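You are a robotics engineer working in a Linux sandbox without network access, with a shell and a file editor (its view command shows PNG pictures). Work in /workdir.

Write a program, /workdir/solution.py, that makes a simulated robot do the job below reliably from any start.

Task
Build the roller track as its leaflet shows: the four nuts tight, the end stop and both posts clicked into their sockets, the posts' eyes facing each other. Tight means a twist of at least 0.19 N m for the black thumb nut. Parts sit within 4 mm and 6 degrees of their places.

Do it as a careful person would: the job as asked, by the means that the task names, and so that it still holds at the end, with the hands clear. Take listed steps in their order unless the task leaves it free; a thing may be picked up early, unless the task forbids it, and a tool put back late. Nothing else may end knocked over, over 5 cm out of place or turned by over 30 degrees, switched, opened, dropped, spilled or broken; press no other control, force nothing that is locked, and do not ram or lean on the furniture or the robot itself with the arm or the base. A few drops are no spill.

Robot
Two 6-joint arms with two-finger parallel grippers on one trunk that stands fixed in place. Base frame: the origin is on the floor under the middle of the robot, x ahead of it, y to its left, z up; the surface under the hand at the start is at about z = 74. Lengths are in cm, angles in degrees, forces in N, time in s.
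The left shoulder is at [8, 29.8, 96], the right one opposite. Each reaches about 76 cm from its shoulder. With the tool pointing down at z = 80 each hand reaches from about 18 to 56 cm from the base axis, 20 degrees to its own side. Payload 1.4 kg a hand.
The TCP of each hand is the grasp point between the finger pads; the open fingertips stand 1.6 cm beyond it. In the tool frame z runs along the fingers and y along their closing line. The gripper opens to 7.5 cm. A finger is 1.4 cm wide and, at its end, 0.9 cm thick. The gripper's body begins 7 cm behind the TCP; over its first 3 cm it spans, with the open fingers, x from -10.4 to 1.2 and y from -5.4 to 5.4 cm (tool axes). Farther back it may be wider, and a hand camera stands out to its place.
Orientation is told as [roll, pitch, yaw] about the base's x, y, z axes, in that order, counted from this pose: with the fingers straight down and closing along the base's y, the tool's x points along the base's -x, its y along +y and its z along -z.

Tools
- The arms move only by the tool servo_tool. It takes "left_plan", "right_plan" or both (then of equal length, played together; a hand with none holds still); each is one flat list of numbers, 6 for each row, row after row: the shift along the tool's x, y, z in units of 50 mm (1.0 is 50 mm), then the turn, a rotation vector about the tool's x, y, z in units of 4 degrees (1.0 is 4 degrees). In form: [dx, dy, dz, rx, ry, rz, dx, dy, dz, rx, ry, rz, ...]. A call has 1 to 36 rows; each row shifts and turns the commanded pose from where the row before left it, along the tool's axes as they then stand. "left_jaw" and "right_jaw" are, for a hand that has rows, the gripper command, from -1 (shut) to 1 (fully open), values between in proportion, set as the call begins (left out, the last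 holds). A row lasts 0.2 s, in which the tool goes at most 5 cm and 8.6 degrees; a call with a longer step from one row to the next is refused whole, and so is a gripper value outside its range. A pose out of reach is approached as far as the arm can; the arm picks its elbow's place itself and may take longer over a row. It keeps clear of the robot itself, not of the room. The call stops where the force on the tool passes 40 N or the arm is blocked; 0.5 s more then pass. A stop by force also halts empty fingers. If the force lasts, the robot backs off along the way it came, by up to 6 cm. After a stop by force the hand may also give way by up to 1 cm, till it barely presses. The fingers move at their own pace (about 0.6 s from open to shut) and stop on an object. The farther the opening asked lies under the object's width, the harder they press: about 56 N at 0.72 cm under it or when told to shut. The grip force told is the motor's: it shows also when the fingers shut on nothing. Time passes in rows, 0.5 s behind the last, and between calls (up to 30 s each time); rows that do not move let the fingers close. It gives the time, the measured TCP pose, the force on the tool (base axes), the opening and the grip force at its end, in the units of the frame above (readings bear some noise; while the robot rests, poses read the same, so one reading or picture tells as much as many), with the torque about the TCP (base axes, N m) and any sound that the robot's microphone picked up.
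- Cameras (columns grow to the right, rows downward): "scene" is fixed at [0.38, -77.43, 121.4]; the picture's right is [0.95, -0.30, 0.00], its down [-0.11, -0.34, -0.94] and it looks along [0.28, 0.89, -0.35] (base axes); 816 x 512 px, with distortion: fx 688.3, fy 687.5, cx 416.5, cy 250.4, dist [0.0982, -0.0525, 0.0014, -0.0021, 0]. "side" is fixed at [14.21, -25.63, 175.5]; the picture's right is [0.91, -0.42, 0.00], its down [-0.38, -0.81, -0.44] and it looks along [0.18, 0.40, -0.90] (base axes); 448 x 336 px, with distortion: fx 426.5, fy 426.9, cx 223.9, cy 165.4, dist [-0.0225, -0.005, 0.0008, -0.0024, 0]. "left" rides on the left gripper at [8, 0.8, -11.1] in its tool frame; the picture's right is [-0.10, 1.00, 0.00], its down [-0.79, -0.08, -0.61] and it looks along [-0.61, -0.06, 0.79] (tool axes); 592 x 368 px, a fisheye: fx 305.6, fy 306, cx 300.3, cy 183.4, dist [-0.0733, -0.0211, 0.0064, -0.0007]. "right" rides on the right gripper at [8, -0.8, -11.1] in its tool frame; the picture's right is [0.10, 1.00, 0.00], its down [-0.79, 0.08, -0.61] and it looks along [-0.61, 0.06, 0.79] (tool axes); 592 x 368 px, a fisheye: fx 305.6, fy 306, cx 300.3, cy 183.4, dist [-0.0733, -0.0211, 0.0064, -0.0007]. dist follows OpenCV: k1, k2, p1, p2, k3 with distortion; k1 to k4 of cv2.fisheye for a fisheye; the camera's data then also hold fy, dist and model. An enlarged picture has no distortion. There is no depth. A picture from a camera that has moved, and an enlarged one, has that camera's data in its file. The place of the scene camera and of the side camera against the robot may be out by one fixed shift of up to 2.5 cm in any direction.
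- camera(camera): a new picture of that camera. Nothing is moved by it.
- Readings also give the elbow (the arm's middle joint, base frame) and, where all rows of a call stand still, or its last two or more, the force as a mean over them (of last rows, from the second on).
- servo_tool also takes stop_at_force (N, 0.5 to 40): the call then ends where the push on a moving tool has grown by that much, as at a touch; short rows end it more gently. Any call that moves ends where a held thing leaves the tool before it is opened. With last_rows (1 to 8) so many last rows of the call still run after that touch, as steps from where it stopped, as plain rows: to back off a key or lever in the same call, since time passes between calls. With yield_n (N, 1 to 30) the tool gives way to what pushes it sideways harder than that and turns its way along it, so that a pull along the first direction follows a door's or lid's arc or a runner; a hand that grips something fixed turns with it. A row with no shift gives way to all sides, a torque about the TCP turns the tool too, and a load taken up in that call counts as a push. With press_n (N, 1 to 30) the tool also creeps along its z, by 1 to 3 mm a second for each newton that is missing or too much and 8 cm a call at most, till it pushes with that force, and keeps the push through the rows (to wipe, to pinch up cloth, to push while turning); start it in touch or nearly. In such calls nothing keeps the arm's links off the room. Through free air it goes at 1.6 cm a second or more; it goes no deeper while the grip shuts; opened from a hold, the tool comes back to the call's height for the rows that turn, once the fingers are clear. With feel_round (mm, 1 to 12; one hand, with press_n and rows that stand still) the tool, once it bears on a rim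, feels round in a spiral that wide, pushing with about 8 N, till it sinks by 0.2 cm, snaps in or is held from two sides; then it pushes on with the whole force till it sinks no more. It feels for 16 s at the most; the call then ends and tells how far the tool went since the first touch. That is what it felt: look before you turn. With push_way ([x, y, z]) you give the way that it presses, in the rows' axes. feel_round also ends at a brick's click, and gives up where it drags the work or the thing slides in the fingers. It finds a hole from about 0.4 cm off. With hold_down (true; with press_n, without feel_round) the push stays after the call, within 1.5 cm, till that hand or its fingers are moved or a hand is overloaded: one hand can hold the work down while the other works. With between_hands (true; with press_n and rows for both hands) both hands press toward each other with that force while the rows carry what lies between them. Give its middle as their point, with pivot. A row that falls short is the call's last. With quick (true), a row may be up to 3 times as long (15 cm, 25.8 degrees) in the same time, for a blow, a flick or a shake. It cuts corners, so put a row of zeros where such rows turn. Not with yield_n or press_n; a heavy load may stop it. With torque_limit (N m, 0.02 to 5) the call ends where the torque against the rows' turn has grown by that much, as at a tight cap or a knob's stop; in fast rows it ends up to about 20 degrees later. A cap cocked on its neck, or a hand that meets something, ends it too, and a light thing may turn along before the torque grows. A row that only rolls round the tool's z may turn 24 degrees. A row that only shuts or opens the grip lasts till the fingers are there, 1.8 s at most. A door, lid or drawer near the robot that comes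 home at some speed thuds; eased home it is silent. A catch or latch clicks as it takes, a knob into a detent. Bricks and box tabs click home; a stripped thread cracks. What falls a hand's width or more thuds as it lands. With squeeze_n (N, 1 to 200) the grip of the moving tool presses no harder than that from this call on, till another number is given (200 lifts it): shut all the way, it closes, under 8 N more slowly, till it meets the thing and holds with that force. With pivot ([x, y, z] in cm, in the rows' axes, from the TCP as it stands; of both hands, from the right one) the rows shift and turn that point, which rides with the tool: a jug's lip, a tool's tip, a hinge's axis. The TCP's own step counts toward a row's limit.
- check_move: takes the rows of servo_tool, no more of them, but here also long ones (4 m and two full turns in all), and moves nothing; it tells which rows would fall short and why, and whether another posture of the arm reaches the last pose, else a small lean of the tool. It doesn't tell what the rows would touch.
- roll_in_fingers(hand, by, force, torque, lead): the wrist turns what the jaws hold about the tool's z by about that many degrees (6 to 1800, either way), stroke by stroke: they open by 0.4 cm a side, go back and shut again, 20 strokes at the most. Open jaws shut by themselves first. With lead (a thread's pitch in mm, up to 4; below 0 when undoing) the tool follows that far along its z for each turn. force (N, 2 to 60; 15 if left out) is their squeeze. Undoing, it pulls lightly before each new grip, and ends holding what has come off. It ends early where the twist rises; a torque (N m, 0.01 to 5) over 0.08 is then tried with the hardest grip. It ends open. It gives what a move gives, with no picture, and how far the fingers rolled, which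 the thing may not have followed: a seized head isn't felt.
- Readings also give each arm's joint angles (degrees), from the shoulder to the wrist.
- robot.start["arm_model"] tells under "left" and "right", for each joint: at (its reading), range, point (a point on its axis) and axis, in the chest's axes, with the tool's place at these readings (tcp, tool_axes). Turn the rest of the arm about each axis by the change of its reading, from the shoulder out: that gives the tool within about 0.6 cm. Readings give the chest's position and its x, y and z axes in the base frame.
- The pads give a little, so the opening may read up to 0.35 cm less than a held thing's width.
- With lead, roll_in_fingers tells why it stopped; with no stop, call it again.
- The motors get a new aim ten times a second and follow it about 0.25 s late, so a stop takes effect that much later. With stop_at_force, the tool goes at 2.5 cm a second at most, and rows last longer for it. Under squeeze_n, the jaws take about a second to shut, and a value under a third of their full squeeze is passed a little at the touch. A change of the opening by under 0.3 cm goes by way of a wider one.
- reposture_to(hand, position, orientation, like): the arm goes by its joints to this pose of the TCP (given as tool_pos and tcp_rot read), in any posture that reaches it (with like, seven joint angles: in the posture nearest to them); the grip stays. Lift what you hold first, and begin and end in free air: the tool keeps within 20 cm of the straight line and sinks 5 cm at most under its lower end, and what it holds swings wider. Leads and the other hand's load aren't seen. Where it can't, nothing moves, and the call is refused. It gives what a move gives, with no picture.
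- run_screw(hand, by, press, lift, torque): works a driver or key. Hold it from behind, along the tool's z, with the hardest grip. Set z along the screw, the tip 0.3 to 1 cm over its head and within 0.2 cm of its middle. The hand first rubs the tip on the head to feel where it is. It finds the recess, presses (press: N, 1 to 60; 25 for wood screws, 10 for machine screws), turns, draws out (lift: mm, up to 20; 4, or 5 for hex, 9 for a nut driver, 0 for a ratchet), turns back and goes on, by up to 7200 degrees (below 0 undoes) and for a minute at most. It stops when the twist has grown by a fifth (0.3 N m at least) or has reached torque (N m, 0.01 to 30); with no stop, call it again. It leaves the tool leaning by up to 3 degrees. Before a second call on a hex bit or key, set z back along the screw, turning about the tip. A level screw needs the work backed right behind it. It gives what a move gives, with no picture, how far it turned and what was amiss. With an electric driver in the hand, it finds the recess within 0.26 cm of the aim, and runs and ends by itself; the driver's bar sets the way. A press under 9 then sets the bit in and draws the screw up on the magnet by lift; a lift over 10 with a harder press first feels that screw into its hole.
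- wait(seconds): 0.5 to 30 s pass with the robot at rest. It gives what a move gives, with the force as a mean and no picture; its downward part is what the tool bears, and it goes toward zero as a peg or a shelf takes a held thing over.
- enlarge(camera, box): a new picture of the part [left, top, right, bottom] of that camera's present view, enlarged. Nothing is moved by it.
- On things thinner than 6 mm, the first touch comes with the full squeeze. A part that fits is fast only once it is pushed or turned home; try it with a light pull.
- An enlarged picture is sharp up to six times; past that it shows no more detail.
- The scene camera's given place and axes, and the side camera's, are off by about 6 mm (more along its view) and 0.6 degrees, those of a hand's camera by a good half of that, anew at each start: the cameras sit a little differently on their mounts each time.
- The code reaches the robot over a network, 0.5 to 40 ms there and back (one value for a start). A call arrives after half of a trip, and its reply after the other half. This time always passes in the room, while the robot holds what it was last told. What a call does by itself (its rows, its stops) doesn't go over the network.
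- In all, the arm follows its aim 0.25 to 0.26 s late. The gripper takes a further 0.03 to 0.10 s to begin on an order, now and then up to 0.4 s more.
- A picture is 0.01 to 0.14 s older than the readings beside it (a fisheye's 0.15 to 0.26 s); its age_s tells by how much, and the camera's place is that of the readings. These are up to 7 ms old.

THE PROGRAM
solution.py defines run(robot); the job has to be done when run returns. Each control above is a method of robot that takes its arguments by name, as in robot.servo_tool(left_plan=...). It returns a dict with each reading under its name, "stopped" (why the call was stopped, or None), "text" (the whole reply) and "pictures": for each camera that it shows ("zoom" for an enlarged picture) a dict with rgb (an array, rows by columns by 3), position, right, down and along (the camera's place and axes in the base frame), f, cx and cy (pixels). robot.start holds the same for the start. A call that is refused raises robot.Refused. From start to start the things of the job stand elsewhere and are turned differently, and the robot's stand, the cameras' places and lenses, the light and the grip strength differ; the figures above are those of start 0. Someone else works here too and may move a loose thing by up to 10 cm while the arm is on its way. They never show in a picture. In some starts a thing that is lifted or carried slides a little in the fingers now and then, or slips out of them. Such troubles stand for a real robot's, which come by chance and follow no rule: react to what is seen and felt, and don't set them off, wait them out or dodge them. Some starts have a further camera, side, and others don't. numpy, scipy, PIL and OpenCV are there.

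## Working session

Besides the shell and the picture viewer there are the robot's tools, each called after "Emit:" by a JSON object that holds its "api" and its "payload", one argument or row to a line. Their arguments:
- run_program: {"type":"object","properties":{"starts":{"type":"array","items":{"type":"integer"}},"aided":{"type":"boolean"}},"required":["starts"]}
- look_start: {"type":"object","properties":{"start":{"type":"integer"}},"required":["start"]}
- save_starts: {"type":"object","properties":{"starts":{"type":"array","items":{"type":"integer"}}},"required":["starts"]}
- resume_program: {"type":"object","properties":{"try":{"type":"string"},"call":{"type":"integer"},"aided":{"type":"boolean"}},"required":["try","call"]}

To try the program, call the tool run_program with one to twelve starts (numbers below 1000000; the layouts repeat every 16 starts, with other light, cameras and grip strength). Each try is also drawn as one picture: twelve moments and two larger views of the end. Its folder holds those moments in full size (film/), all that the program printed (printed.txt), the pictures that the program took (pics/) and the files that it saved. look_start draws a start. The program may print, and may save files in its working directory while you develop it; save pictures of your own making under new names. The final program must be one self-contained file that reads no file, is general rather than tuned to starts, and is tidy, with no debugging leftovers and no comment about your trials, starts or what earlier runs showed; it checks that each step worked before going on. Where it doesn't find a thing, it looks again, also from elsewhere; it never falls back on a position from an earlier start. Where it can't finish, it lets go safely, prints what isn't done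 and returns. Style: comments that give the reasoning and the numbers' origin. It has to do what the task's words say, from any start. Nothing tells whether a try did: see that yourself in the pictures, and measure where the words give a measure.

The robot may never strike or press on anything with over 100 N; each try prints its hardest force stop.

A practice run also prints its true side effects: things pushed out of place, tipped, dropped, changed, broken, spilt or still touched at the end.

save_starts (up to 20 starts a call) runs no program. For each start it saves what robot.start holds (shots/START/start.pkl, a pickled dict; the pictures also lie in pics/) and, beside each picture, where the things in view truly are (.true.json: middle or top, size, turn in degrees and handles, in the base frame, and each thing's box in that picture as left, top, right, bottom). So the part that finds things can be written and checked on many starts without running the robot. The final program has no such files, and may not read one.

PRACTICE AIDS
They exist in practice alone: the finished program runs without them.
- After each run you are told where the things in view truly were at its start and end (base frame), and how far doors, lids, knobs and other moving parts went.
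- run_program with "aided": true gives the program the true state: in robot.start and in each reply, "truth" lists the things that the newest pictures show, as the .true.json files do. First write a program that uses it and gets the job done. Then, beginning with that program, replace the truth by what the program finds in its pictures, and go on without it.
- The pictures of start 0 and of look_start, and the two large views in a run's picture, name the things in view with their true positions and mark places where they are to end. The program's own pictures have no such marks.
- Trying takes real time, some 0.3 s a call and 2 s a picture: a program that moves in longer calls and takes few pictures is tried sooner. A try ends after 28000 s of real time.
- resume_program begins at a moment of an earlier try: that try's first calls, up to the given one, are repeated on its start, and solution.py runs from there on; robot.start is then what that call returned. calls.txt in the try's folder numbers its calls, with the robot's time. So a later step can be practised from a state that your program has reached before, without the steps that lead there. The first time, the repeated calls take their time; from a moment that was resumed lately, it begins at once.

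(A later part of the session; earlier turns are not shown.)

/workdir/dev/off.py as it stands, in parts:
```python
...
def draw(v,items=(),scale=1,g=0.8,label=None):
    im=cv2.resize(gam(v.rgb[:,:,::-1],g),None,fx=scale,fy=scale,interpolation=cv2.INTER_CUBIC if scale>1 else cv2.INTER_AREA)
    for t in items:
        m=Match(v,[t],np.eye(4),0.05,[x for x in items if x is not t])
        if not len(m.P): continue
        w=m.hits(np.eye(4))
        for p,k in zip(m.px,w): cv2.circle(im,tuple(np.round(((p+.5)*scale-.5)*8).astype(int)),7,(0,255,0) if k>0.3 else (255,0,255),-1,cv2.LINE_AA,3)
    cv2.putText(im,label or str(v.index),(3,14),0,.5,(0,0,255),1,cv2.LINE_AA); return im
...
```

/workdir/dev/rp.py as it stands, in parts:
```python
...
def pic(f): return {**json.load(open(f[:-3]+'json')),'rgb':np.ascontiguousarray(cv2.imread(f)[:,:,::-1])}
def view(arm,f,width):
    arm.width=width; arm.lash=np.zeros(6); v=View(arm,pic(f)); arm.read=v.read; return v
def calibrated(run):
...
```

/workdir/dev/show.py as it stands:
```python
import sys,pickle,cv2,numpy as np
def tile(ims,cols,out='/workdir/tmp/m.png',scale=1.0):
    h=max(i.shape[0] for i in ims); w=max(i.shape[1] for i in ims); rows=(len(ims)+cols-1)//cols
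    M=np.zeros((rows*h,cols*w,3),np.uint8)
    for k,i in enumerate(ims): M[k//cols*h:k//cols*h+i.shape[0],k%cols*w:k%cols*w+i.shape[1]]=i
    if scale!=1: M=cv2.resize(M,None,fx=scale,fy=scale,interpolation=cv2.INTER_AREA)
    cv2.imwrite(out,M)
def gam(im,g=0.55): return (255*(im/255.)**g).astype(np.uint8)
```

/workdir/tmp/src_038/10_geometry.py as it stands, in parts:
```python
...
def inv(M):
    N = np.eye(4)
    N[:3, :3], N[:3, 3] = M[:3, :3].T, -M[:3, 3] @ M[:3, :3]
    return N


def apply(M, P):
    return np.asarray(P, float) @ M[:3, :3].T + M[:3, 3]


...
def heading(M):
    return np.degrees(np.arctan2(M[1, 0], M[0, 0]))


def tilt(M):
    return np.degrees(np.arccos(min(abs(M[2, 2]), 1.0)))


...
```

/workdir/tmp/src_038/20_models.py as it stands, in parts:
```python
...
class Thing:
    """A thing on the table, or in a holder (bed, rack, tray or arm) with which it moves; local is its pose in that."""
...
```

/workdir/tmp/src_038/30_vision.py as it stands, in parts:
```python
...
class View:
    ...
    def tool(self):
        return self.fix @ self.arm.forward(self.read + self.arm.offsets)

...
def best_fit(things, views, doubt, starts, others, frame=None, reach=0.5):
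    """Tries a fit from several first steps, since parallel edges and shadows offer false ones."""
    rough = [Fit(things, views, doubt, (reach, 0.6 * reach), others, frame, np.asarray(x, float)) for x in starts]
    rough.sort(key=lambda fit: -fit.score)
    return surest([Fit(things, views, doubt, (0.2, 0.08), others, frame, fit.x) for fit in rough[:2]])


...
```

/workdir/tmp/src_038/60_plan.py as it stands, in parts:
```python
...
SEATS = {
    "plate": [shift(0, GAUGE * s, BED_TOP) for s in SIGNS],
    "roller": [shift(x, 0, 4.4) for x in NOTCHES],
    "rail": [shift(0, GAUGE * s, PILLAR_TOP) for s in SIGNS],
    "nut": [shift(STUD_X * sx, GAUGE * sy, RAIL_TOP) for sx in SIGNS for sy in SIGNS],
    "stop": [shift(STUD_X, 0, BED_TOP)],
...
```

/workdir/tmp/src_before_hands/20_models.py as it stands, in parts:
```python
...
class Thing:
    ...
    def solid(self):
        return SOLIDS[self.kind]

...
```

```bash
cd /workdir; cat src/20_models.py; sed -n 1,190p src/35_search.py | head -120
```

```text
# ------------------------------------------------------------------------------------------------------------ models
# All sizes were measured by fitting these shapes to close pictures of the kit. The bed's frame has x along the track
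# toward the red socket, y toward the white socket and z up from the table.

PITCH, GAUGE, STUD_X, SOCKET_Y = 3.6, 3.6, 10.8, 6.2
BED_TOP, SOCKET_TOP, PILLAR_TOP, RAIL_TOP, STUD_TOP = 1.0, 1.78, 5.6, 6.8, 7.8
NOTCHES = PITCH * np.arange(-2, 3)
SIGNS = (1, -1)


def pair(x):
    return -x, x


def bed_pieces():
    floor = BED_TOP - 0.05  # the board's rounded edge shows this much lower than its top
    pieces = [box(pair(12.5), pair(8), (0, floor))]
    pillar = [np.vstack([box((10.03, 11.6), pair(0.89), (floor, 5.42)), box((10.17, 11.6), pair(0.89), [PILLAR_TOP])]),
              drum([(0.29, PILLAR_TOP), (0.29, STUD_TOP - 0.08), (0.21, STUD_TOP)], 16) + (STUD_X, 0, 0)]
    pillar += [np.vstack([box((9.2, 10.03), (s * 0.34, s * 0.89), (floor, 5.42)),
                          box((9.2, 10.17), (s * 0.51, s * 0.89), [PILLAR_TOP])]) for s in SIGNS]
    pieces += [P * (sx, 1, 1) + (0, sy * GAUGE, 0) for sx in SIGNS for sy in SIGNS for P in pillar]
    wall = np.vstack([box([r], pair(r), [z]) for r, z in
                      ((1.5, floor), (1.5, SOCKET_TOP), (1.23, SOCKET_TOP), (1.13, 1.63), (1.13, floor))])
    pieces += [apply(shift(*at) @ Rz(a), wall) for at in ((0, SOCKET_Y), (0, -SOCKET_Y), (STUD_X, 0))
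               for a in (0, 90, 180, 270)]
    return pieces


def teeth(length, notch):
    """The x ranges between five notches of that half width."""
    cuts = [-length] + [x + s * notch for x in NOTCHES for s in (-1, 1)] + [length]
    return list(zip(cuts[::2], cuts[1::2]))


def plate_pieces():
    return [box(pair(9.9), pair(0.3), (0, 3.14))] + [
        np.vstack([box(a, pair(0.3), (3.14, 4.44)), box(b, pair(0.3), [4.6])])
        for a, b in zip(teeth(9.9, 0.34), teeth(9.9, 0.49))]


def rack_pieces():
    return [box(pair(9.5), pair(4.2), (0, 0.75))] + [
        box((7 * sx, 9 * sx), (2.6 * sy + 0.45 * s, 2.6 * sy + 1.2 * s), (0.75, 2.18))
        for sx, sy, s in itertools.product(SIGNS, repeat=3)]


def tray_pieces():
    return [box(pair(9.4), pair(4.4), (0, 0.45))] + [
        box(x, (3.3 * s, 3.9 * s), (0.45, 2.5)) for x in teeth(9.0, 0.35) for s in SIGNS]


def roller_pieces():
    return [apply(Rx(90), P) for P in [drum([(0.88, -3.1), (1, -2.98), (1, 2.98), (0.88, 3.1)])] +
            [drum([(0.29, 3.1 * s), (0.29, 4.14 * s), (0.24, 4.19 * s)], 16) for s in SIGNS]]


def post_solid():
    """The eye looks along y."""
    return Solid([box(pair(1.1), pair(1.1), (0, 1.17)), box(pair(0.575), pair(0.575), (1.17, 6.25)),
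                  box(pair(0.97), pair(0.76), (6.25, 8.36)),
                  apply(shift(z=7.32) @ Rx(-90), drum([(0.67, 0.76), (0.67, 1.16)]))])


def on_leaflet(up, along, out=(0,)):
    """Points on the leaning leaflet. Its frame lies under the last panel, the one with the track from above."""
    return apply(shift(-2.4, 0, 0.6) @ Ry(-60), box(up, along, out))


def leaflet_solid():
    rims = [on_leaflet(up, along)[[0, 1, 3, 2]] for up, along in
            (((0.8, 27), (-6.4, 33.8)), ((0.8, 27), (7.0, 20.4)), ((9.5, 18.3), (-6.4, 33.8)), ((1.2, 8.1), pair(5.3)))]
    return Solid([on_leaflet((0, 31), (-7.3, 34.7), (-0.3, 0))], rims)


IN_RACK = [shift(0, 2.6 * s, 0.8) for s in SIGNS]
IN_TRAY = [shift(x, 0, 2.0) for x in NOTCHES]
SOLIDS = {
    "bed": Solid(bed_pieces(), grounded=True), "plate": Solid(plate_pieces()), "roller": Solid(roller_pieces()),
    "rack": Solid(rack_pieces(), grounded=True), "tray": Solid(tray_pieces(), grounded=True),
    "full rack": Solid(rack_pieces() + [apply(M, P) for M in IN_RACK for P in plate_pieces()], grounded=True),
    "full tray": Solid(tray_pieces() + [apply(M, roller_pieces()[0]) for M in IN_TRAY], grounded=True),
    "rail": Solid([box(pair(11.82), pair(0.8), (0, 1.16))],
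                  [drum([(0.34, 1.16)], 16) + (s * STUD_X, 0, 0) for s in SIGNS]),
    "nut": Solid([drum([(1.2, 0.4), (1.2, 1.4)]), drum([(0.68, 0), (0.68, 0.4)], 16)],
                 [drum([(0.4, 1.4)], 16), drum([(0.34, 0)], 16)]),
    "stop": Solid([box(pair(1.1), pair(1.1), (0, 1.17)), box(pair(0.48), pair(2.2), (1.35, 6.85))]),
    "reflector": post_solid(), "sender": post_solid(), "leaflet": leaflet_solid(),
    "stand": Solid([box((4, 16.4), pair(42), (78, 87))]),  # the front of the arms' slab, in the base frame
    "panel": Solid([box((-17, 10), (0, 30), (0, 14))]),  # the neighbouring kit's patch panel, level with the leaflet
}
SOLIDS["lying plate"] = SOLIDS["plate"]
FLOORS = {"bed": BED_TOP - 0.05, "rack": 0.75, "tray": 0.45}
BARE = {  # the holders without their floors
    "bed": Solid(bed_pieces()[1:]), "rack": Solid(rack_pieces()[1:]), "tray": Solid(tray_pieces()[1:])}


def resting(kind, M):
    """The pose in which a part that is turned by M touches the table, its middle over the origin."""
    middle = np.array([0, 0, SOLIDS[kind].middle[2]])
    return shift(*-apply(M, middle)[:2], -apply(M, SOLIDS[kind].corners)[:, 2].min()) @ M


# The ways in which things lie still. A nut may fall on its rim or its top; a toppled part's foot props it up a little.
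RESTS = {kind: [resting(kind, M) for M in (np.eye(4), *falls)] for kind, falls in {
    **dict.fromkeys(("bed", "rack", "tray", "plate", "roller", "rail"), ()),
    "nut": (Ry(90), Ry(180)), "stop": (Ry(96), Rx(90)), "reflector": [Ry(91)], "sender": [Ry(91)]}.items()}

# The gripper in the tool frame. A finger is a wedge that flares away from the camera; its inner face is at y = 0.
TIP = 1.6
FINGER_OUTLINE = np.array([  # as the hand camera sees it: outer edge, tip, and the far edge of the inner face
    [0.53, 2.4, -5.18], [0.51, 0.77, -1.26], [0.5, 0.36, 1.08], [0.53, 0.25, 1.47], [0.48, 0.04, 1.43],
    [-0.46, -0.01, 1.47], [-1.77, 0.0, 0.16], [-2.98, 0.08, -1.19], [-4.75, 0.2, -3.17]])


def finger_solids(levels):
    """Both fingers from cross sections (z, x near the camera, far x, thickness)."""
    cuts = [box((near, far), (0, thick), [z]) for z, near, far, thick in levels]
    return [Solid([np.vstack(two) * (1, s, 1) for two in zip(cuts, cuts[1:])]) for s in SIGNS]


SEEN_FINGERS = finger_solids([(1.47, 0.53, -0.5, 0.28), (-1.26, 0.53, -3.1, 0.78), (-7, 0.6, -8.5, 3.2)])
SOLID_FINGERS = finger_solids([(TIP, 0.7, -0.7, 0.9), (-1.2, 0.7, -4.1, 1), (-4, 0.8, -7.3, 2), (-7, 1.2, -10.4, 2.6)])
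PALM = Solid([box((-10.4, 1.6), pair(6), (-10, -7)), box((-10, 0), pair(4), (-20, -10))])
CAMERA = Solid([apply(shift(8, 0, -11.1) @ Ry(-37.6), box(pair(1.4), pair(2.2), (-3.2, 0.1)))])
GUARD = Solid([box((-10.6, 1.4), pair(5), (-10, -2.4))])  # what the robot keeps clear of its stand, as check_move tells


def gripper(tool, width, fingers):
    return [(f, tool @ shift(y=s * width / 2)) for f, s in zip(fingers, SIGNS)] + [(PALM, tool)]


class Thing:
    """A thing on the table, or in a holder (bed, rack, tray or arm) with which it moves; local is its pose in that."""

    def __init__(self, kind, local, holder=None, solid=None):
        self.kind, self.local, self.holder, self.solid = kind, local, holder, solid or SOLIDS[kind]

    def put(self, pose, holder):
        self.local, self.holder = inv(holder.pose) @ pose if holder else pose, holder

    @property
    def pose(self):
        return self.holder.pose @ self.local if self.holder else self.local

    @property
    def middle(self):
        return apply(self.pose, self.solid.middle)

    @property
    def bounds(self):
        return apply(self.pose, self.solid.bounds)

    @property
    def heights(self):
        return apply(self.pose, self.solid.corners)[:, 2] - TABLE

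    @property
    def floor(self):
        """How high over the table a holder's floor is."""
        return self.pose[2, 3] - TABLE + FLOORS[self.kind]

    def covers(self, P, gap=0.0):
        """Which places lie within gap of it, seen from above."""
        sides = ConvexHull(apply(self.pose, self.solid.corners)[:, :2]).equations
        return (P[..., :2] @ sides[:, :2].T + sides[:, 2]).max(-1) <= gap


# ------------------------------------------------------------------------------------------------------------- search

def column(*heights):
    return box([0], [0], heights)


# For each kind: the turn after which it looks the same, the grid step of a search, and points that have a colour seen
# from any side ("not" for those beside it that must not have it). The first group lies about the upright axis.
LOOKS = {
    "bed": (360, 1.0, [("dark", box((-2, 2), (-2, 2), [1])), ("dark", box((-7, -3.5, 3.5, 7), (-6, 0, 6), [1])),
                       ("red", box((9.5, 12.1), pair(1.3), [1.7])), ("blue", box(pair(1.3), (-7.5, -4.9), [1.7]))]),
    "full tray": (180, 0.7, [("green", column(2)), ("green", box(NOTCHES, (-2.3, 0, 2.3), [2])),
                             ("wood", box((-8.5, -5.4, -1.8, 1.8, 5.4, 8.5), pair(3.6), [2.2]))]),
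    "full rack": (180, 0.7, [("wood", column(0.75)), ("wood", box((-8.5, -4, 0, 4, 8.5), (-3.5, 0, 3.5), [0.75])),
                             ("not wood", np.vstack([box(pair(12), (-3, 0, 3), [0]), box((-6, 0, 6), pair(7), [0])]))]),
    "tray": (180, 0.7, [("wood", column(0.45)), ("wood", box((-8.5, -5.4, -1.8, 1.8, 5.4, 8.5), pair(3.6), [2.2]))]),
    "leaflet": (80, 0.7, [("green", on_leaflet([4.7], (-0.5, 0, 0.5))), ("yellow", on_leaflet((3.1, 6.3), (-3, 0, 3))),
                          ("not dark", on_leaflet((1.6, 10.5, 20), (8, 19, 22, 33)))]),
    "plate": (180, 0.5, [("busy", column(4.2)), ("busy", box(NOTCHES, [0], [4.2])),
                         ("pale", box((-9, -5.4, -1.8, 1.8, 5.4, 9), [0], (2, 4.4)))]),
    "lying plate": (360, 0.5, [("busy", column(3.6)), ("busy", box(NOTCHES, [0], [3.6])),
                               ("busy", box(pair(9.9), [0], (1, 3.5))),
                               ("pale", box((-9, -5.4, -1.8, 1.8, 5.4, 9), [0], (1, 3.8))),
                               ("not busy", box(NOTCHES, [0], [1.6]))]),
    "rail": (180, 0.5, [("yellow", column(0.6)), ("yellow", box((-11.4, -8, -4, 4, 8, 11.4), pair(0.4), [0.6])),
                        ("not yellow", box((-14.5, -12.9, 12.9, 14.5), [0], [0.5])),
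                        ("not yellow", box((-8, 0, 8), pair(1.9), [0.6]))]),
    "roller": (180, 0.5, [("green", column(0)), ("green", box(pair(0.5), (-2.5, 0, 2.5), [0])),
                          ("not green", box([0], pair(4), [0]))]),
    "nut": (0, 0.4, [("dark", drum([(0.6, 0.9)], 6)), ("lighter", drum([(2.1, 0.8)], 10))]),
    "perched nut": (0, 0.4, [("dark", drum([(0.6, 0.9)], 6)), ("busy", drum([(1.1, 0.9)], 8))]),
    "stop": (180, 0.5, [("red", column(0.6, 2, 4, 6.3)), ("red", box([0], pair(1.7), (2, 4, 6.3)))]),
    "sender": (90, 0.5, [("blue", column(0.6, 2, 3.5, 5, 6.6, 7.8))]),
    "reflector": (90, 0.4, [("busy", column(0.6, 3, 5, 7.5)), ("pale", column(0.6, 2, 3.5, 5, 6.6, 7.8))]),
}
LOOKS["rack"] = LOOKS["full rack"]


def least_score(kind):
    """Half the score of a true fit. A roller's is low, as its round ends show few edges."""
    return 0.25 if kind == "roller" else 0.38


def guise(kind, M):
    """The name of a thing's looks at a pose. On the black bed a nut stands out by its edges alone."""
    return "perched nut" if kind == "nut" and 0.35 < Thing(kind, M).heights.min() < 3 else kind


def lookup(view, Q):
    """Rows and columns of points in the camera's frame, and which of them the picture shows."""
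    px = view.project(Q) + 0.5
    x, y = np.moveaxis(np.clip(px, 0, view.size - 1).astype(np.int32), -1, 0)
    return (y, x), (Q[..., 2] > 2) & (px > 0).all(-1) & (px < view.size).all(-1) & (view.colour("open")[y, x] > 0)


def placed(N, P):
    """The points P under each of the poses N."""
    return np.einsum("kij,nj->kni", N[:, :3, :3], P, optimize=True) + N[:, None, :3, 3]


def colour_score(groups, poses, views, spread=0.0, unseen=0.2):
    """For each pose, how well the marks have their colours, forgiving spread cm; a hidden group scores unseen."""
    score = 1.0
    for name, P in groups:
        total, count = 0.0, 0.0
        for view in views:
            Q = placed(inv(view.pose) @ poses, P)
            at, seen = lookup(view, Q)
            if seen.any():
                size = 2 * int(spread * view.f / np.median(Q[seen, 2])) + 1
                image = cv2.dilate(view.colour(name), np.ones((size, size), np.uint8))
                total, count = total + (image[at] / 255 * seen).mean(1), count + seen.mean(1)
        score = score * (total + 0.1 * unseen) / (count + 0.1)
    return score * np.ones(len(poses))


def edge_score(solid, poses, views, spread):
    """For each pose, how much better the pictures' edges agree with the solid's than with edges across them."""
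    lengths = norm(solid.edges[:, 1] - solid.edges[:, 0]) * solid.sharp
    at = np.linspace(0, lengths.sum(), 122)[1:-1]
    e = np.searchsorted(np.cumsum(lengths), at)
    a, b, m, n = solid.edges[e].swapaxes(0, 1)
    P = b + unit(a - b) * (np.cumsum(lengths)[e] - at)[:, None]
    total, count = 0.0, 20.0
    for view in views:
        N = inv(view.pose) @ poses
        Q = placed(N, P)
        (y, x), seen = lookup(view, Q)
        if seen.any():
            rays = -np.einsum("kij,ki->kj", N[:, :3, :3], N[:, :3, 3])[:, None] - P
            seen &= np.maximum(np.sum(rays * m, -1), np.sum(rays * n, -1)) > 0
            along = view.project(placed(N, P + 0.05 * unit(b - a))) - view.project(Q)
            k = np.round(np.arctan2(along[..., 0], -along[..., 1]) * 8 / np.pi).astype(int) % 8
            size = 2 * int(spread * view.f / np.median(Q[..., 2]).clip(8) + 0.5) + 1
            clear, across = view.edges()
            # Eight directions, each taking the edges within 18 degrees of it.
            maps = np.array([cv2.dilate(clear * (across - np.uint8((32 * i - 25) % 256) < 51),
                                        np.ones((size, size), np.uint8)) for i in range(8)])
            total = total + ((maps[k, y, x] / 255 - maps[(k + 4) % 8, y, x] / 510) * seen).sum(1)
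            count = count + seen.sum(1)
    return total / count * np.ones(len(poses))


def around(place, radius):
    """The test for lying within a radius of a place, seen from above."""
    return lambda P: norm((P - place)[:, :2]) < radius


def candidates(kind, views, allowed, count, rest=np.eye(4), spread=0.0):
    """The likeliest poses of a thing that rests on the table where the function allowed says so, best first."""
    period, grid, groups = LOOKS[guise(kind, shift(z=TABLE) @ rest)]
    solid, period = SOLIDS[kind], period if tilt(rest) < 1 else 360
    cells = box(np.arange(18, 85, grid), np.arange(-50, 60, grid), [TABLE])  # what the arms reach, and the leaflet
    cells = cells[allowed(cells)]
    poses = np.tile(rest, (len(cells), 1, 1))
    poses[:, :3, 3] += cells
    name, P = groups[0]
    out = norm(apply(rest, P)[:, :2])
    score = colour_score([(name, P[out < out.min() + 0.6])], poses, views, spread)
    cells = cells[np.argsort(-score)[:min(np.sum(score > 0.3), 6000)]]
```

```bash
cd /workdir; cat dev/rp.py dev/v1.py dev/off.py; ls dev tries 2>/dev/null | head -150 | tr '\n' ' '; ls
```

```text
from off import *
import json
class Stop(Exception): pass
class Fake:
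    def __init__(s,n): s.start=pickle.load(open('/workdir/shots/%d/start.pkl'%n,'rb'))
def pics(run):
    d='/workdir/runs/'+run.replace('/','_start'); L=[l.split() for l in open(d+'/calls.txt') if 'enlarge' in l]
    fs=sorted(glob.glob(d+'/pics/*_zoom.png'),key=lambda f:int(os.path.basename(f).split('_')[0]))
    return {int(l[0]):f for l,f in zip(L,fs)}
def pic(f): return {**json.load(open(f[:-3]+'json')),'rgb':np.ascontiguousarray(cv2.imread(f)[:,:,::-1])}
def view(arm,f,width):
    arm.width=width; arm.lash=np.zeros(6); v=View(arm,pic(f)); arm.read=v.read; return v
def calibrated(run):
    "repeats the survey's first part from the pictures of a try"
    n=int(run.split('/')[1]); fn='/workdir/tmp/cal_%d.pkl'%n; job=Job(Fake(n)); P=pics(run); fs=list(P.values())
    if os.path.exists(fn):
        S,job.places=pickle.load(open(fn,'rb'))
        for a,(e,m,w) in zip(job.arms,S): a.correct(e); a.mount=m; a.white=w
    else:
        it=iter(fs)
        for arm in job.arms:
            for k in range(4):
                v=view(arm,next(it),7.5)
                if arm.mount is arm.told_mount:
                    m=find_mount(arm,[view(arm,next(it),w) for w in (1.0,6.0)]); arm.mount=arm.mount if m is None else m
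                job.note_landmarks(v)
            arm.white=np.median([v.white for v in job.views[-4:]],0)
            for k in range(2): job.note_landmarks(view(arm,next(it),7.5))
        pickle.dump(([(a.errors,a.mount,a.white) for a in job.arms],job.places),open(fn,'wb'))
    job.bed,tray,rack=(Thing(k.split()[-1],job.places[k]) for k in LANDMARKS); job.things=[job.bed,tray,rack,job.stand]
    return job,P
if __name__=='__main__':
    job,P=calibrated(sys.argv[1]); print([(t.kind,t.middle,heading(t.pose)) for t in job.things]); print([(a.errors,a.base) for a in job.arms])
from rp import *
def scene():
    job,P=calibrated('038/80'); old=job_from('032_start64','nut11')
    for t in old.things:
        if t.kind in('leaflet','panel','box') or t.kind in STANDING: job.things.append(t)
        elif t.holder is old.bed: job.things.append(Thing(t.kind,t.local,job.bed))
    job.leaflet,job.area=old.leaflet,old.area
    nut=Thing('nut',shift(21.8,-5.7,TABLE)); job.things.append(nut); return job,nut,P
if __name__=='__main__':
    job,nut,P=scene()
    for arm in job.arms:
        for c in (618,622,624):
            if (pic(P[c])['position'][1]<0)==(arm.side=='right') or 1:
                v=view(arm,P[c],7.5); f=best_fit([nut],[v],(1,1,.05,.2,.2,.01),spread(0,1,.8),[]); print(arm.side,c,f.pose[:3,3],f.score)
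    for x in (22.2,22,21.8,21.6,21.4,21):
        nut.local=shift(x,-5.7,TABLE); t=time.time(); p=job.cheapest(nut,None,False,25); print(x,p and (p.cost,p.arm.side,tilt(p.grasp.pick),heading(p.grasp.pick),p.grasp.roll),time.time()-t)
    nut.local=shift(21.6,-5.7,TABLE); R=[]
    for g,arm in itertools.product(grasps('nut',False),job.arms):
        M=nut.pose@g.pick; m=min(arm.margin(M),arm.margin(hover(M)))
        if m>-8:
            B=job.reaching(arm,nut,g); R.append((min(m,10),arm.margin(M),clearance([(GUARD,M) for s,M in B if s is PALM],[job.stand],3),clearance(B,[job.stand],3),clearance(B,job.others(nut,job.stand),3),arm.side,tilt(M),heading(M),g.roll,arm.inverse(M)-arm.offsets,arm.inverse(hover(M))-arm.offsets))
    R.sort(key=lambda r:-min(r[0]/5,r[2],r[3],r[4]))
    for r in R[:14]: print(*[round(float(x),1) if isinstance(x,float) else x for x in r])
import os; os.environ['OMP_NUM_THREADS']=os.environ['OPENBLAS_NUM_THREADS']='1'
import pickle,glob,time,sys,numpy as np,cv2
from show import tile,gam
OFFLINE=True
exec(compile(''.join(open(f).read() for f in sorted(glob.glob('/workdir/src/*.py'))),'src','exec'))
np.set_printoptions(suppress=True,precision=2,linewidth=200)
LOG=print
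START=pickle.load(open('/workdir/shots/0/start.pkl','rb')); TRUTH=pickle.load(open('/workdir/tmp/truth.pkl','rb'))
class _R: start=START
def rundir(r): return glob.glob(f'/workdir/runs/{r}*')[0]
def load(r,idx=None,arms=None):
    d=rundir(r); fs=sorted(glob.glob(d+'/pics/*_zoom.png'),key=lambda f:int(os.path.basename(f).split('_')[0])); ms=sorted(int(os.path.basename(f)[:-4]) for f in glob.glob(d+'/views/*.pkl')); out=[]
    for i,f in zip(ms,fs[-len(ms):] if len(fs)>len(ms) else fs):
        if idx is not None and i not in idx: continue
        m=pickle.load(open(f'{d}/views/{i}.pkl','rb'))
        a=Arm(_R,m['side']) if arms is None else arms.setdefault(m['side'],Arm(_R,m['side']))
        for k in('told_mount','mount','offsets','base','width'): setattr(a,k,m[k])
        a.lash=m.get('lash',np.zeros(6)); a.white=m.get('white'); a.told_base=m.get('told_base',m['base']); a.first=m.get('first',a.first); a.errors=m.get('errors',a.errors)
        v=View(a,{**m['pic'],'rgb':np.ascontiguousarray(cv2.imread(f)[:,:,::-1])}); v.meta=m; v.index=i
        v.things=[Thing(k,p) for k,p in m['things']]; out.append(v)
        for t,h in zip(v.things,m.get('holders',[])):
            if h is not None: t.put(t.pose,v.things[h])
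        a.read=v.read; a.lash=np.zeros(6); a.fix=m.get('fix',np.eye(4))
        for M,w,h in m.get('other',[]):
            if h is not None:
                v.fix=a.fix; v.beside=gripper(M,w,SOLID_FINGERS)+[(CAMERA,M)]
                f=Fit([v.things[0]]+[t for t in v.things if t.holder is v.things[0]],[v],(1.5,1.5,1.5,.8,.8,.8),(1,.5,.2,.08),v.things); v.fix=inv(f.move)@v.fix
        if m.get('hi') is not None: a.held=v.things[m['hi']]; a.held.put(v.tool@m['held'][1],a)
    return out
def draw(v,items=(),scale=1,g=0.8,label=None):
    im=cv2.resize(gam(v.rgb[:,:,::-1],g),None,fx=scale,fy=scale,interpolation=cv2.INTER_CUBIC if scale>1 else cv2.INTER_AREA)
    for t in items:
        m=Match(v,[t],np.eye(4),0.05,[x for x in items if x is not t])
        if not len(m.P): continue
        w=m.hits(np.eye(4))
        for p,k in zip(m.px,w): cv2.circle(im,tuple(np.round(((p+.5)*scale-.5)*8).astype(int)),7,(0,255,0) if k>0.3 else (255,0,255),-1,cv2.LINE_AA,3)
    cv2.putText(im,label or str(v.index),(3,14),0,.5,(0,0,255),1,cv2.LINE_AA); return im
def job_from(run,name,cls=None):
    g=dict(globals()); g['OFFLINE']=True; exec(open('/workdir/dev/hooks.py').read(),g)
    return g['RESTORE'](cls or globals().get('Job',Hands),None,sorted(glob.glob(rundir(run)+'/ck_*_%s.pkl'%name))[-1])
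dev: __pycache__ ba.py base.py ck.sh d1.py d10.py d11.py d12.py d13.py d14.py d15.py d16.py d17.py d18.py d19.py d2.py d20.py d21.py d22.py d23.py d24.py d25.py d26.py d27.py d28.py d29.py d3.py d30.py d31.py d32.py d4.py d5.py d6.py d7.py d8.py d9.py drop.py dv.py e10.py e11.py e12.py e13.py e14.py e15.py e16.py e17.py e18.py e19.py e2.py e20.py e21.py e22.py e23.py e24.py e3.py e4.py e5.py e6.py e7.py e8.py e9.py e_survey.py ends.py eq.py f1.py f2.py f3.py g1.py g2.py g3.py hooks.py k1.py k2.py k3.py kin0.py lg.sh lint.py models0.py n1.py n2.py n3.py n4.py off.py p1.py p2.py p3.py pall.sh plot.py prof.py prof2.py q1.py q2.py q3.py q4.py q5.py rp.py s1.py s2.py s3.py show.py t.py t1.py t2.py t3.py t4.py t5.py t6.py top.py tri.py u1.py u2.py u3.py u4.py u5.py u6.py u7.py v.py v1.py vis.py w.py z.py __pycache__
build.sh
dev
mont.py
pics
runs
shots
solution.py
src
start0
tmp
```

```bash
cd /workdir/dev; cat z.py; sed -n 612,660p ../runs/038_start76/calls.txt | cut -c1-120; cat ../runs/038_start76/printed.txt; cat e17.py hooks.py | head -80
```

```text
import sys,glob,os,cv2,numpy as np,json
from show import tile,gam
# z.py run/start t0 t1 [size] : zoom pictures between two times
d='/workdir/runs/'+sys.argv[1].replace('/','_start'); t0,t1=map(float,sys.argv[2:4]); sz=int(sys.argv[4]) if len(sys.argv)>4 else 300
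T=[float(l.split()[1]) for l in open(d+'/calls.txt') if 'enlarge' in l]; C=[l.split()[0] for l in open(d+'/calls.txt') if 'enlarge' in l]
fs=sorted(glob.glob(d+'/pics/*_zoom.png'),key=lambda f:int(os.path.basename(f).split('_')[0])); ims=[]
print(len(T),len(fs))
for t,c,f in zip(T,C,fs):
    if t0<=t<=t1:
        im=cv2.resize(gam(cv2.imread(f),0.7),(sz,sz),interpolation=cv2.INTER_AREA); cv2.putText(im,'%s %.0f'%(c,t),(3,14),0,.5,(0,0,255),1,cv2.LINE_AA); ims.append(im)
tile(ims,1500//sz)
612 1358.9 s enlarge
613 1360.3 s servo_tool
614 1361.7 s servo_tool
615 1363.0 s servo_tool
616 1364.3 s servo_tool
617 1365.6 s servo_tool
618 1366.9 s servo_tool
619 1368.7 s servo_tool
620 1370.4 s servo_tool
621 1370.4 s enlarge
622 1375.9 s servo_tool
623 1375.9 s enlarge
624 1377.4 s enlarge
625 1385.2 s servo_tool
626 1385.2 s enlarge
627 1385.6 s enlarge
628 1387.9 s servo_tool
629 1389.2 s servo_tool
630 1390.7 s servo_tool
631 1390.7 s enlarge
632 1391.1 s enlarge
633 1393.3 s servo_tool
634 1394.6 s servo_tool
635 1396.0 s servo_tool
636 1397.3 s servo_tool
637 1397.3 s enlarge
638 1397.7 s enlarge
639 1400.3 s servo_tool
640 1401.6 s servo_tool
641 1401.7 s enlarge
642 1402.0 s enlarge
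643 1404.3 s servo_tool
644 1404.4 s enlarge
645 1404.7 s enlarge
646 1407.1 s servo_tool
647 1408.8 s servo_tool
648 1415.2 s servo_tool
649 1422.2 s servo_tool
650 1422.2 s enlarge
651 1425.8 s servo_tool
652 1429.1 s servo_tool
653 1430.6 s servo_tool
654 1432.3 s servo_tool
655 1437.3 s servo_tool
656 1437.3 s enlarge
657 1440.8 s servo_tool
658 1440.8 s enlarge
659 1451.2 s servo_tool
660 1455.1 s servo_tool
Trouble while putting in a nut: the nut is not on its stud
Trouble while putting in a nut: the nut cannot be brought to its seat from where it seems to be
Trouble while putting in a nut: the nut cannot be brought to its seat from where it seems to be
Trouble while putting in a nut: the nut cannot be brought to its seat from where it seems to be
Trouble while putting in a nut: the nut cannot be brought to its seat from where it seems to be
Stopped: a nut could not be put in
Not done: nut, stop, reflector, sender
_run=run
_an2=Arm.note
def _capped(self,reply):
    _an2(self,reply)
    if reply['clock']>3300: raise RuntimeError('practice cap')
Arm.note=_capped
def run(robot):
    try: _run(robot)
    except Exception: LOG(_tb.format_exc()); print('CRASH',_tb.format_exc()[-300:])

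# ==== development hooks (not part of the final program) ====
import pickle as _pk, os as _os, time as _time, glob as _glob, traceback as _tb
np.set_printoptions(suppress=True,precision=2,linewidth=200,legacy='1.25')
_LOG=open('log.txt','w',buffering=1) if not globals().get('OFFLINE') else None
_NV=[0]; _SC=[]
def _clock(): return max([x.reply['clock'] for x in getattr(_SC[0],'arms',[])] or [0]) if _SC else 0
def LOG(*a):
    print('[%.1f v%d]'%(_clock(),_NV[0]-1),*[('%.2f'%x if isinstance(x,float) else x) for x in a],file=_LOG)
_START=int(_os.getcwd().split('start')[-1].split('_')[0]) if 'start' in _os.getcwd() else 0
if not globals().get('OFFLINE'):
    _vi=View.__init__
    def _vinit(self,arm,picture):
        _vi(self,arm,picture); self.index=_NV[0]; _NV[0]+=1; ts=_SC[0].things
        _os.makedirs('views',exist_ok=True)
        _pk.dump(dict(side=arm.side,width=arm.width,pic={**picture,'rgb':None},fix=getattr(arm,'fix',np.eye(4)),other=[(a.pose,a.width,a.held and ts.index(a.held)) for a in getattr(_SC[0],'arms',[]) if a is not arm],told_mount=arm.told_mount,mount=arm.mount,offsets=arm.offsets,base=arm.base,told_base=arm.told_base,first=arm.first,errors=arm.errors,lash=arm.lash,white=arm.white,clock=arm.reply['clock'],
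                      held=arm.held and (arm.held.kind,arm.held.local),hi=arm.held and ts.index(arm.held),things=[(t.kind if t.kind!='box' else 'nut',t.pose) for t in ts],holders=[ts.index(t.holder) if t.holder in ts else None for t in ts]),open('views/%d.pkl'%self.index,'wb'))
    View.__init__=_vinit
    _an=Arm.note; _AF=open('arm.txt','w',buffering=1)
    def _anote(self,reply):
        _an(self,reply)
        if hasattr(self,'aim'): print(reply['clock'],int(self.side=='left'),int(bool(reply.get('stopped'))),*np.r_[joints(self.aim),self.read,self.force,self.torque,self.width].round(3),file=_AF)
    Arm.note=_anote
    _si=Scene.__init__
    def _sinit(self,*a): _SC.append(self); self.things=[]; _si(self,*a)
    Scene.__init__=_sinit
def CHECK(job,name):
    "pickles the job's state for resume_program"
    robot=job.arms[0].robot; pics=[a.reply.get('pictures') for a in job.arms]
    class P(_pk.Pickler):
        def persistent_id(s,o):
            if o is robot: return 'robot'
            if isinstance(o,View) or o is not None and any(o is p for p in pics): return 'none'
            if isinstance(o,type) and globals().get(o.__name__) is o: return o.__name__
    with open('ck_%.2f_%s.pkl'%(_clock(),name.replace(' ','-')),'wb') as f: P(f).dump(job)
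    LOG('CHECK',name,'cpu %.0f'%_time.process_time())
def RESTORE(cls,robot,f=None):
    if f is None:
        fs=_glob.glob('/workdir/tmp/ck/%d_*.pkl'%_START); t=lambda f: float(f.split('_')[-1][:-4]); f=min(fs,key=lambda f:abs(t(f)-robot.start['clock'])); LOG('restored',f,robot.start['clock'])
    class U(_pk.Unpickler):
        def persistent_load(s,k): return robot if k=='robot' else None if k=='none' else globals().get(k,cls)
    job=U(open(f,'rb')).load(); job.__class__=cls; _SC[:]=[job]
    if not hasattr(job,'area'):
        for t in job.things: t.solid=SOLIDS[t.kind]
        for a in job.arms: a.span=0; a.fix=np.eye(4)
        job.missed=[]; job.stuck=[]; job.mark_off(job.clutter)
    for t in job.things:
        if t.kind not in ('box',): t.solid=SOLIDS[t.kind]
        if t.kind=='stand': job.stand=t
    for a in job.arms: a.miss=getattr(a,'miss',np.zeros(6))
    if not hasattr(job,'lost'): job.lost=[]
    return job
def COMPARE(job):
    T=_pk.load(open('/workdir/tmp/truth.pkl','rb'))[_START%16]; o=''
    for t in job.things:
        c=[(norm(t.middle[:2]-m[:2]),(heading(t.pose)-y+180)%360-180) for n,m,y in T if t.kind in n.replace('reflector post','reflector')]
        if c: d,a=min(c); o+=' %s %.1f'%(t.kind[:3],d)+(' (%.0f)'%a if t.kind in POSTS else '')
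    LOG('vs truth',o)
def SKIP(cls,robot):
    "takes the survey of this start from an earlier try"
    f=sorted(_glob.glob('/workdir/runs/*_start%d/ck_*_survey.pkl'%_START))[-1]; job=RESTORE(cls,robot,f)
    for a in job.arms: a.fix=np.eye(4); a.read=None; a.lash=np.zeros(6); a.note(robot.start); a.restart()
    return job
def HOOK(*a): pass
```

```bash
cd /workdir/dev; python3 z.py 038/76 1368 1430 370
```

```text
222 222
```

View /workdir/tmp/m.png

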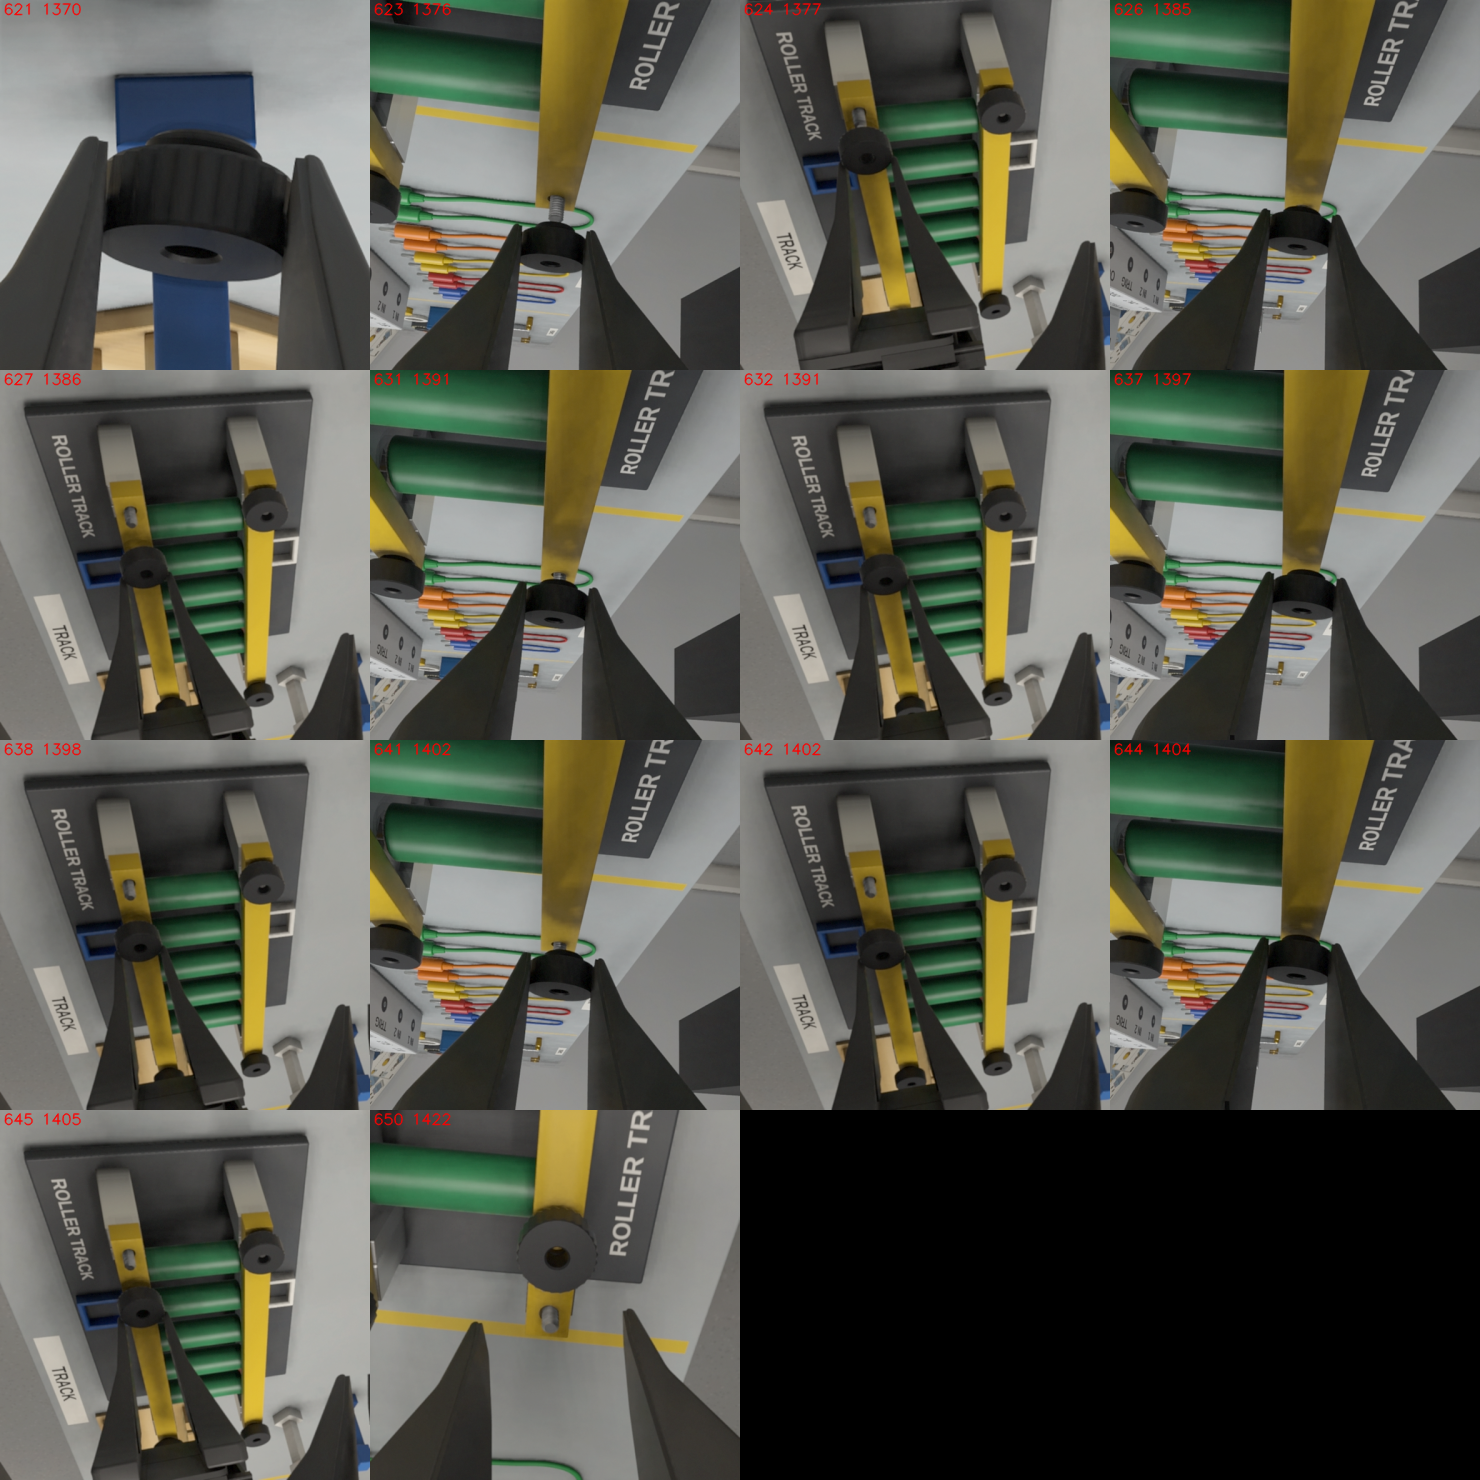

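```bash
cd /workdir/dev; cat > v2.py <<'E'
from rp import *
def scene():
    job,P=calibrated('038/76'); bed=job.bed
    for k in ('plate','roller','rail'):
        job.things+=[Thing(k,M,bed) for M in SEATS[k]]
    return job,P
if __name__=='__main__':
    job,P=scene(); bed=job.bed
    print(bed.middle,heading(bed.pose),[ (pic(P[c])['position']) for c in (621,623,624,626,650)])
    for arm in job.arms:
        v=view(arm,P[623],2.3); print(arm.side,v.tool[:3,3],tilt(v.tool),apply(inv(bed.pose),v.tool[:3,3]))
E
python3 v2.py
```

```text
[32.78 14.16 77.9 ] -88.01003966279289 [[46.62, -25.61, 81.1], [32.02, 8.94, 88.78], [29.13, 51.69, 107.5], [32.29, 6.97, 88.28], [30.73, 14.45, 97.04]]
left [30.23 21.14 84.03] 32.703797126461545 [-7.06 -2.31 10.03]
right [29.01 23.1  84.85] 38.293464776541825 [-9.06 -3.46 10.85]
```

```bash
cd /workdir/dev; cat > v3.py <<'E'
from v2 import *
job,P=scene(); bed=job.bed; arm=job.arms[1]
job.things+=[Thing('nut',M,bed) for M in SEATS['nut'][:3]]
group=[bed]+[t for t in job.things if t.holder is bed]; B=bed.pose
ims=[]
for c in (623,626,631):
    v=view(arm,P[c],2.4)
    doubt=np.array([1,1,.6,.7,.7,.6*np.degrees(1/bed.solid.radius)])*.7
    for x in np.arange(-4,5,.8):
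        f=best_fit(group,[v],doubt,[(x,0,0,0,0,0)],job.things); print(c,round(x,1),f.x,round(f.score,2),f.count)
        if c==623 and (abs(x)<.1 or abs(x-3.2)<.1 or abs(x+2.4)<.1):
            bed.local=f.pose; v.outlines={}; ims.append(draw(v,group,1,label='%.1f'%x)); bed.local=B; v.outlines={}
tile(ims,3)
E
python3 v3.py
```

```text
623 -4.0 [-2.87  0.06  0.66 -0.65  0.68 -0.27] 0.5 1317
623 -3.2 [-2.18  0.01  0.61 -0.99 -0.06 -0.22] 0.5 1244
623 -2.4 [-1.52  0.05  0.63 -0.67  0.73 -0.27] 0.58 1129
623 -1.6 [-1.1   0.05  0.67 -0.67  0.4  -0.24] 0.59 1078
623 -0.8 [-0.5   0.04  0.56 -0.65  1.11 -0.26] 0.78 1003
623 -0.0 [ 0.6  -0.01  0.67 -1.17 -0.91 -0.15] 0.61 848
623 0.8 [ 1.46  0.03  0.58 -0.67  0.74 -0.26] 0.71 706
623 1.6 [ 1.88  0.03  0.57 -0.7   0.72 -0.27] 0.72 644
623 2.4 [ 3.21  0.02  0.65 -0.79 -0.05 -0.17] 0.69 564
623 3.2 [ 3.7   0.02  0.68 -0.77 -0.2  -0.17] 0.74 488
623 4.0 [ 3.72  0.03  0.62 -0.72  0.2  -0.18] 0.75 454
623 4.8 [ 4.33  0.01  0.58 -0.77  0.36 -0.23] 0.72 368
626 -4.0 [-3.19  0.04  0.57 -1.31 -1.19  0.29] 0.33 1697
626 -3.2 [-2.19  0.04  0.6  -1.35 -1.6   0.35] 0.35 1567
626 -2.4 [-1.73  0.    0.52 -1.6  -2.33  0.54] 0.33 1467
626 -1.6 [-0.79  0.04  0.55 -1.3   0.25 -0.15] 0.48 1359
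626 -0.8 [ 0.06  0.04  0.65 -1.44 -2.16  0.47] 0.37 1246
626 -0.0 [-0.16 -0.11  0.12 -1.79 -0.55  0.14] 0.36 1274
626 0.8 [ 0.37 -0.15 -0.03 -1.91 -0.05  0.01] 0.37 1198
626 1.6 [ 1.81  0.04  0.65 -1.53 -2.34  0.53] 0.37 1009
626 2.4 [ 2.98  0.06  0.68 -1.19 -0.63 -0.01] 0.6 777
626 3.2 [ 3.64  0.03  0.71 -1.4  -1.14 -0.03] 0.54 715
626 4.0 [ 4.23  0.07  0.7  -1.04 -0.36 -0.07] 0.64 636
626 4.8 [ 5.12  0.08  0.75 -0.94 -0.41 -0.09] 0.6 590
631 -4.0 [-3.16 -0.12  0.71 -0.64  1.34  0.15] 0.54 1626
631 -3.2 [-2.38 -0.12  0.71 -0.62  1.17  0.17] 0.53 1545
631 -2.4 [-1.63 -0.11  0.72 -0.62  0.94  0.18] 0.57 1449
631 -1.6 [-0.68 -0.1   0.69 -0.58  1.03  0.21] 0.76 1285
631 -0.8 [ 0.46 -0.11  0.65 -0.61  1.17  0.17] 0.69 1131
631 -0.0 [ 0.46 -0.11  0.65 -0.61  1.15  0.17] 0.69 1131
631 0.8 [ 1.27 -0.1   0.66 -0.62  0.96  0.19] 0.64 1046
631 1.6 [ 2.52 -0.11  0.59 -0.63  1.26  0.15] 0.67 808
631 2.4 [ 2.91 -0.1   0.61 -0.62  1.06  0.18] 0.74 749
631 3.2 [ 4.11 -0.13  0.69 -0.94 -0.17  0.28] 0.66 641
631 4.0 [ 4.83 -0.12  0.65 -0.84  0.26  0.22] 0.62 612
631 4.8 [ 4.88 -0.12  0.73 -0.96 -0.42  0.28] 0.62 600
```

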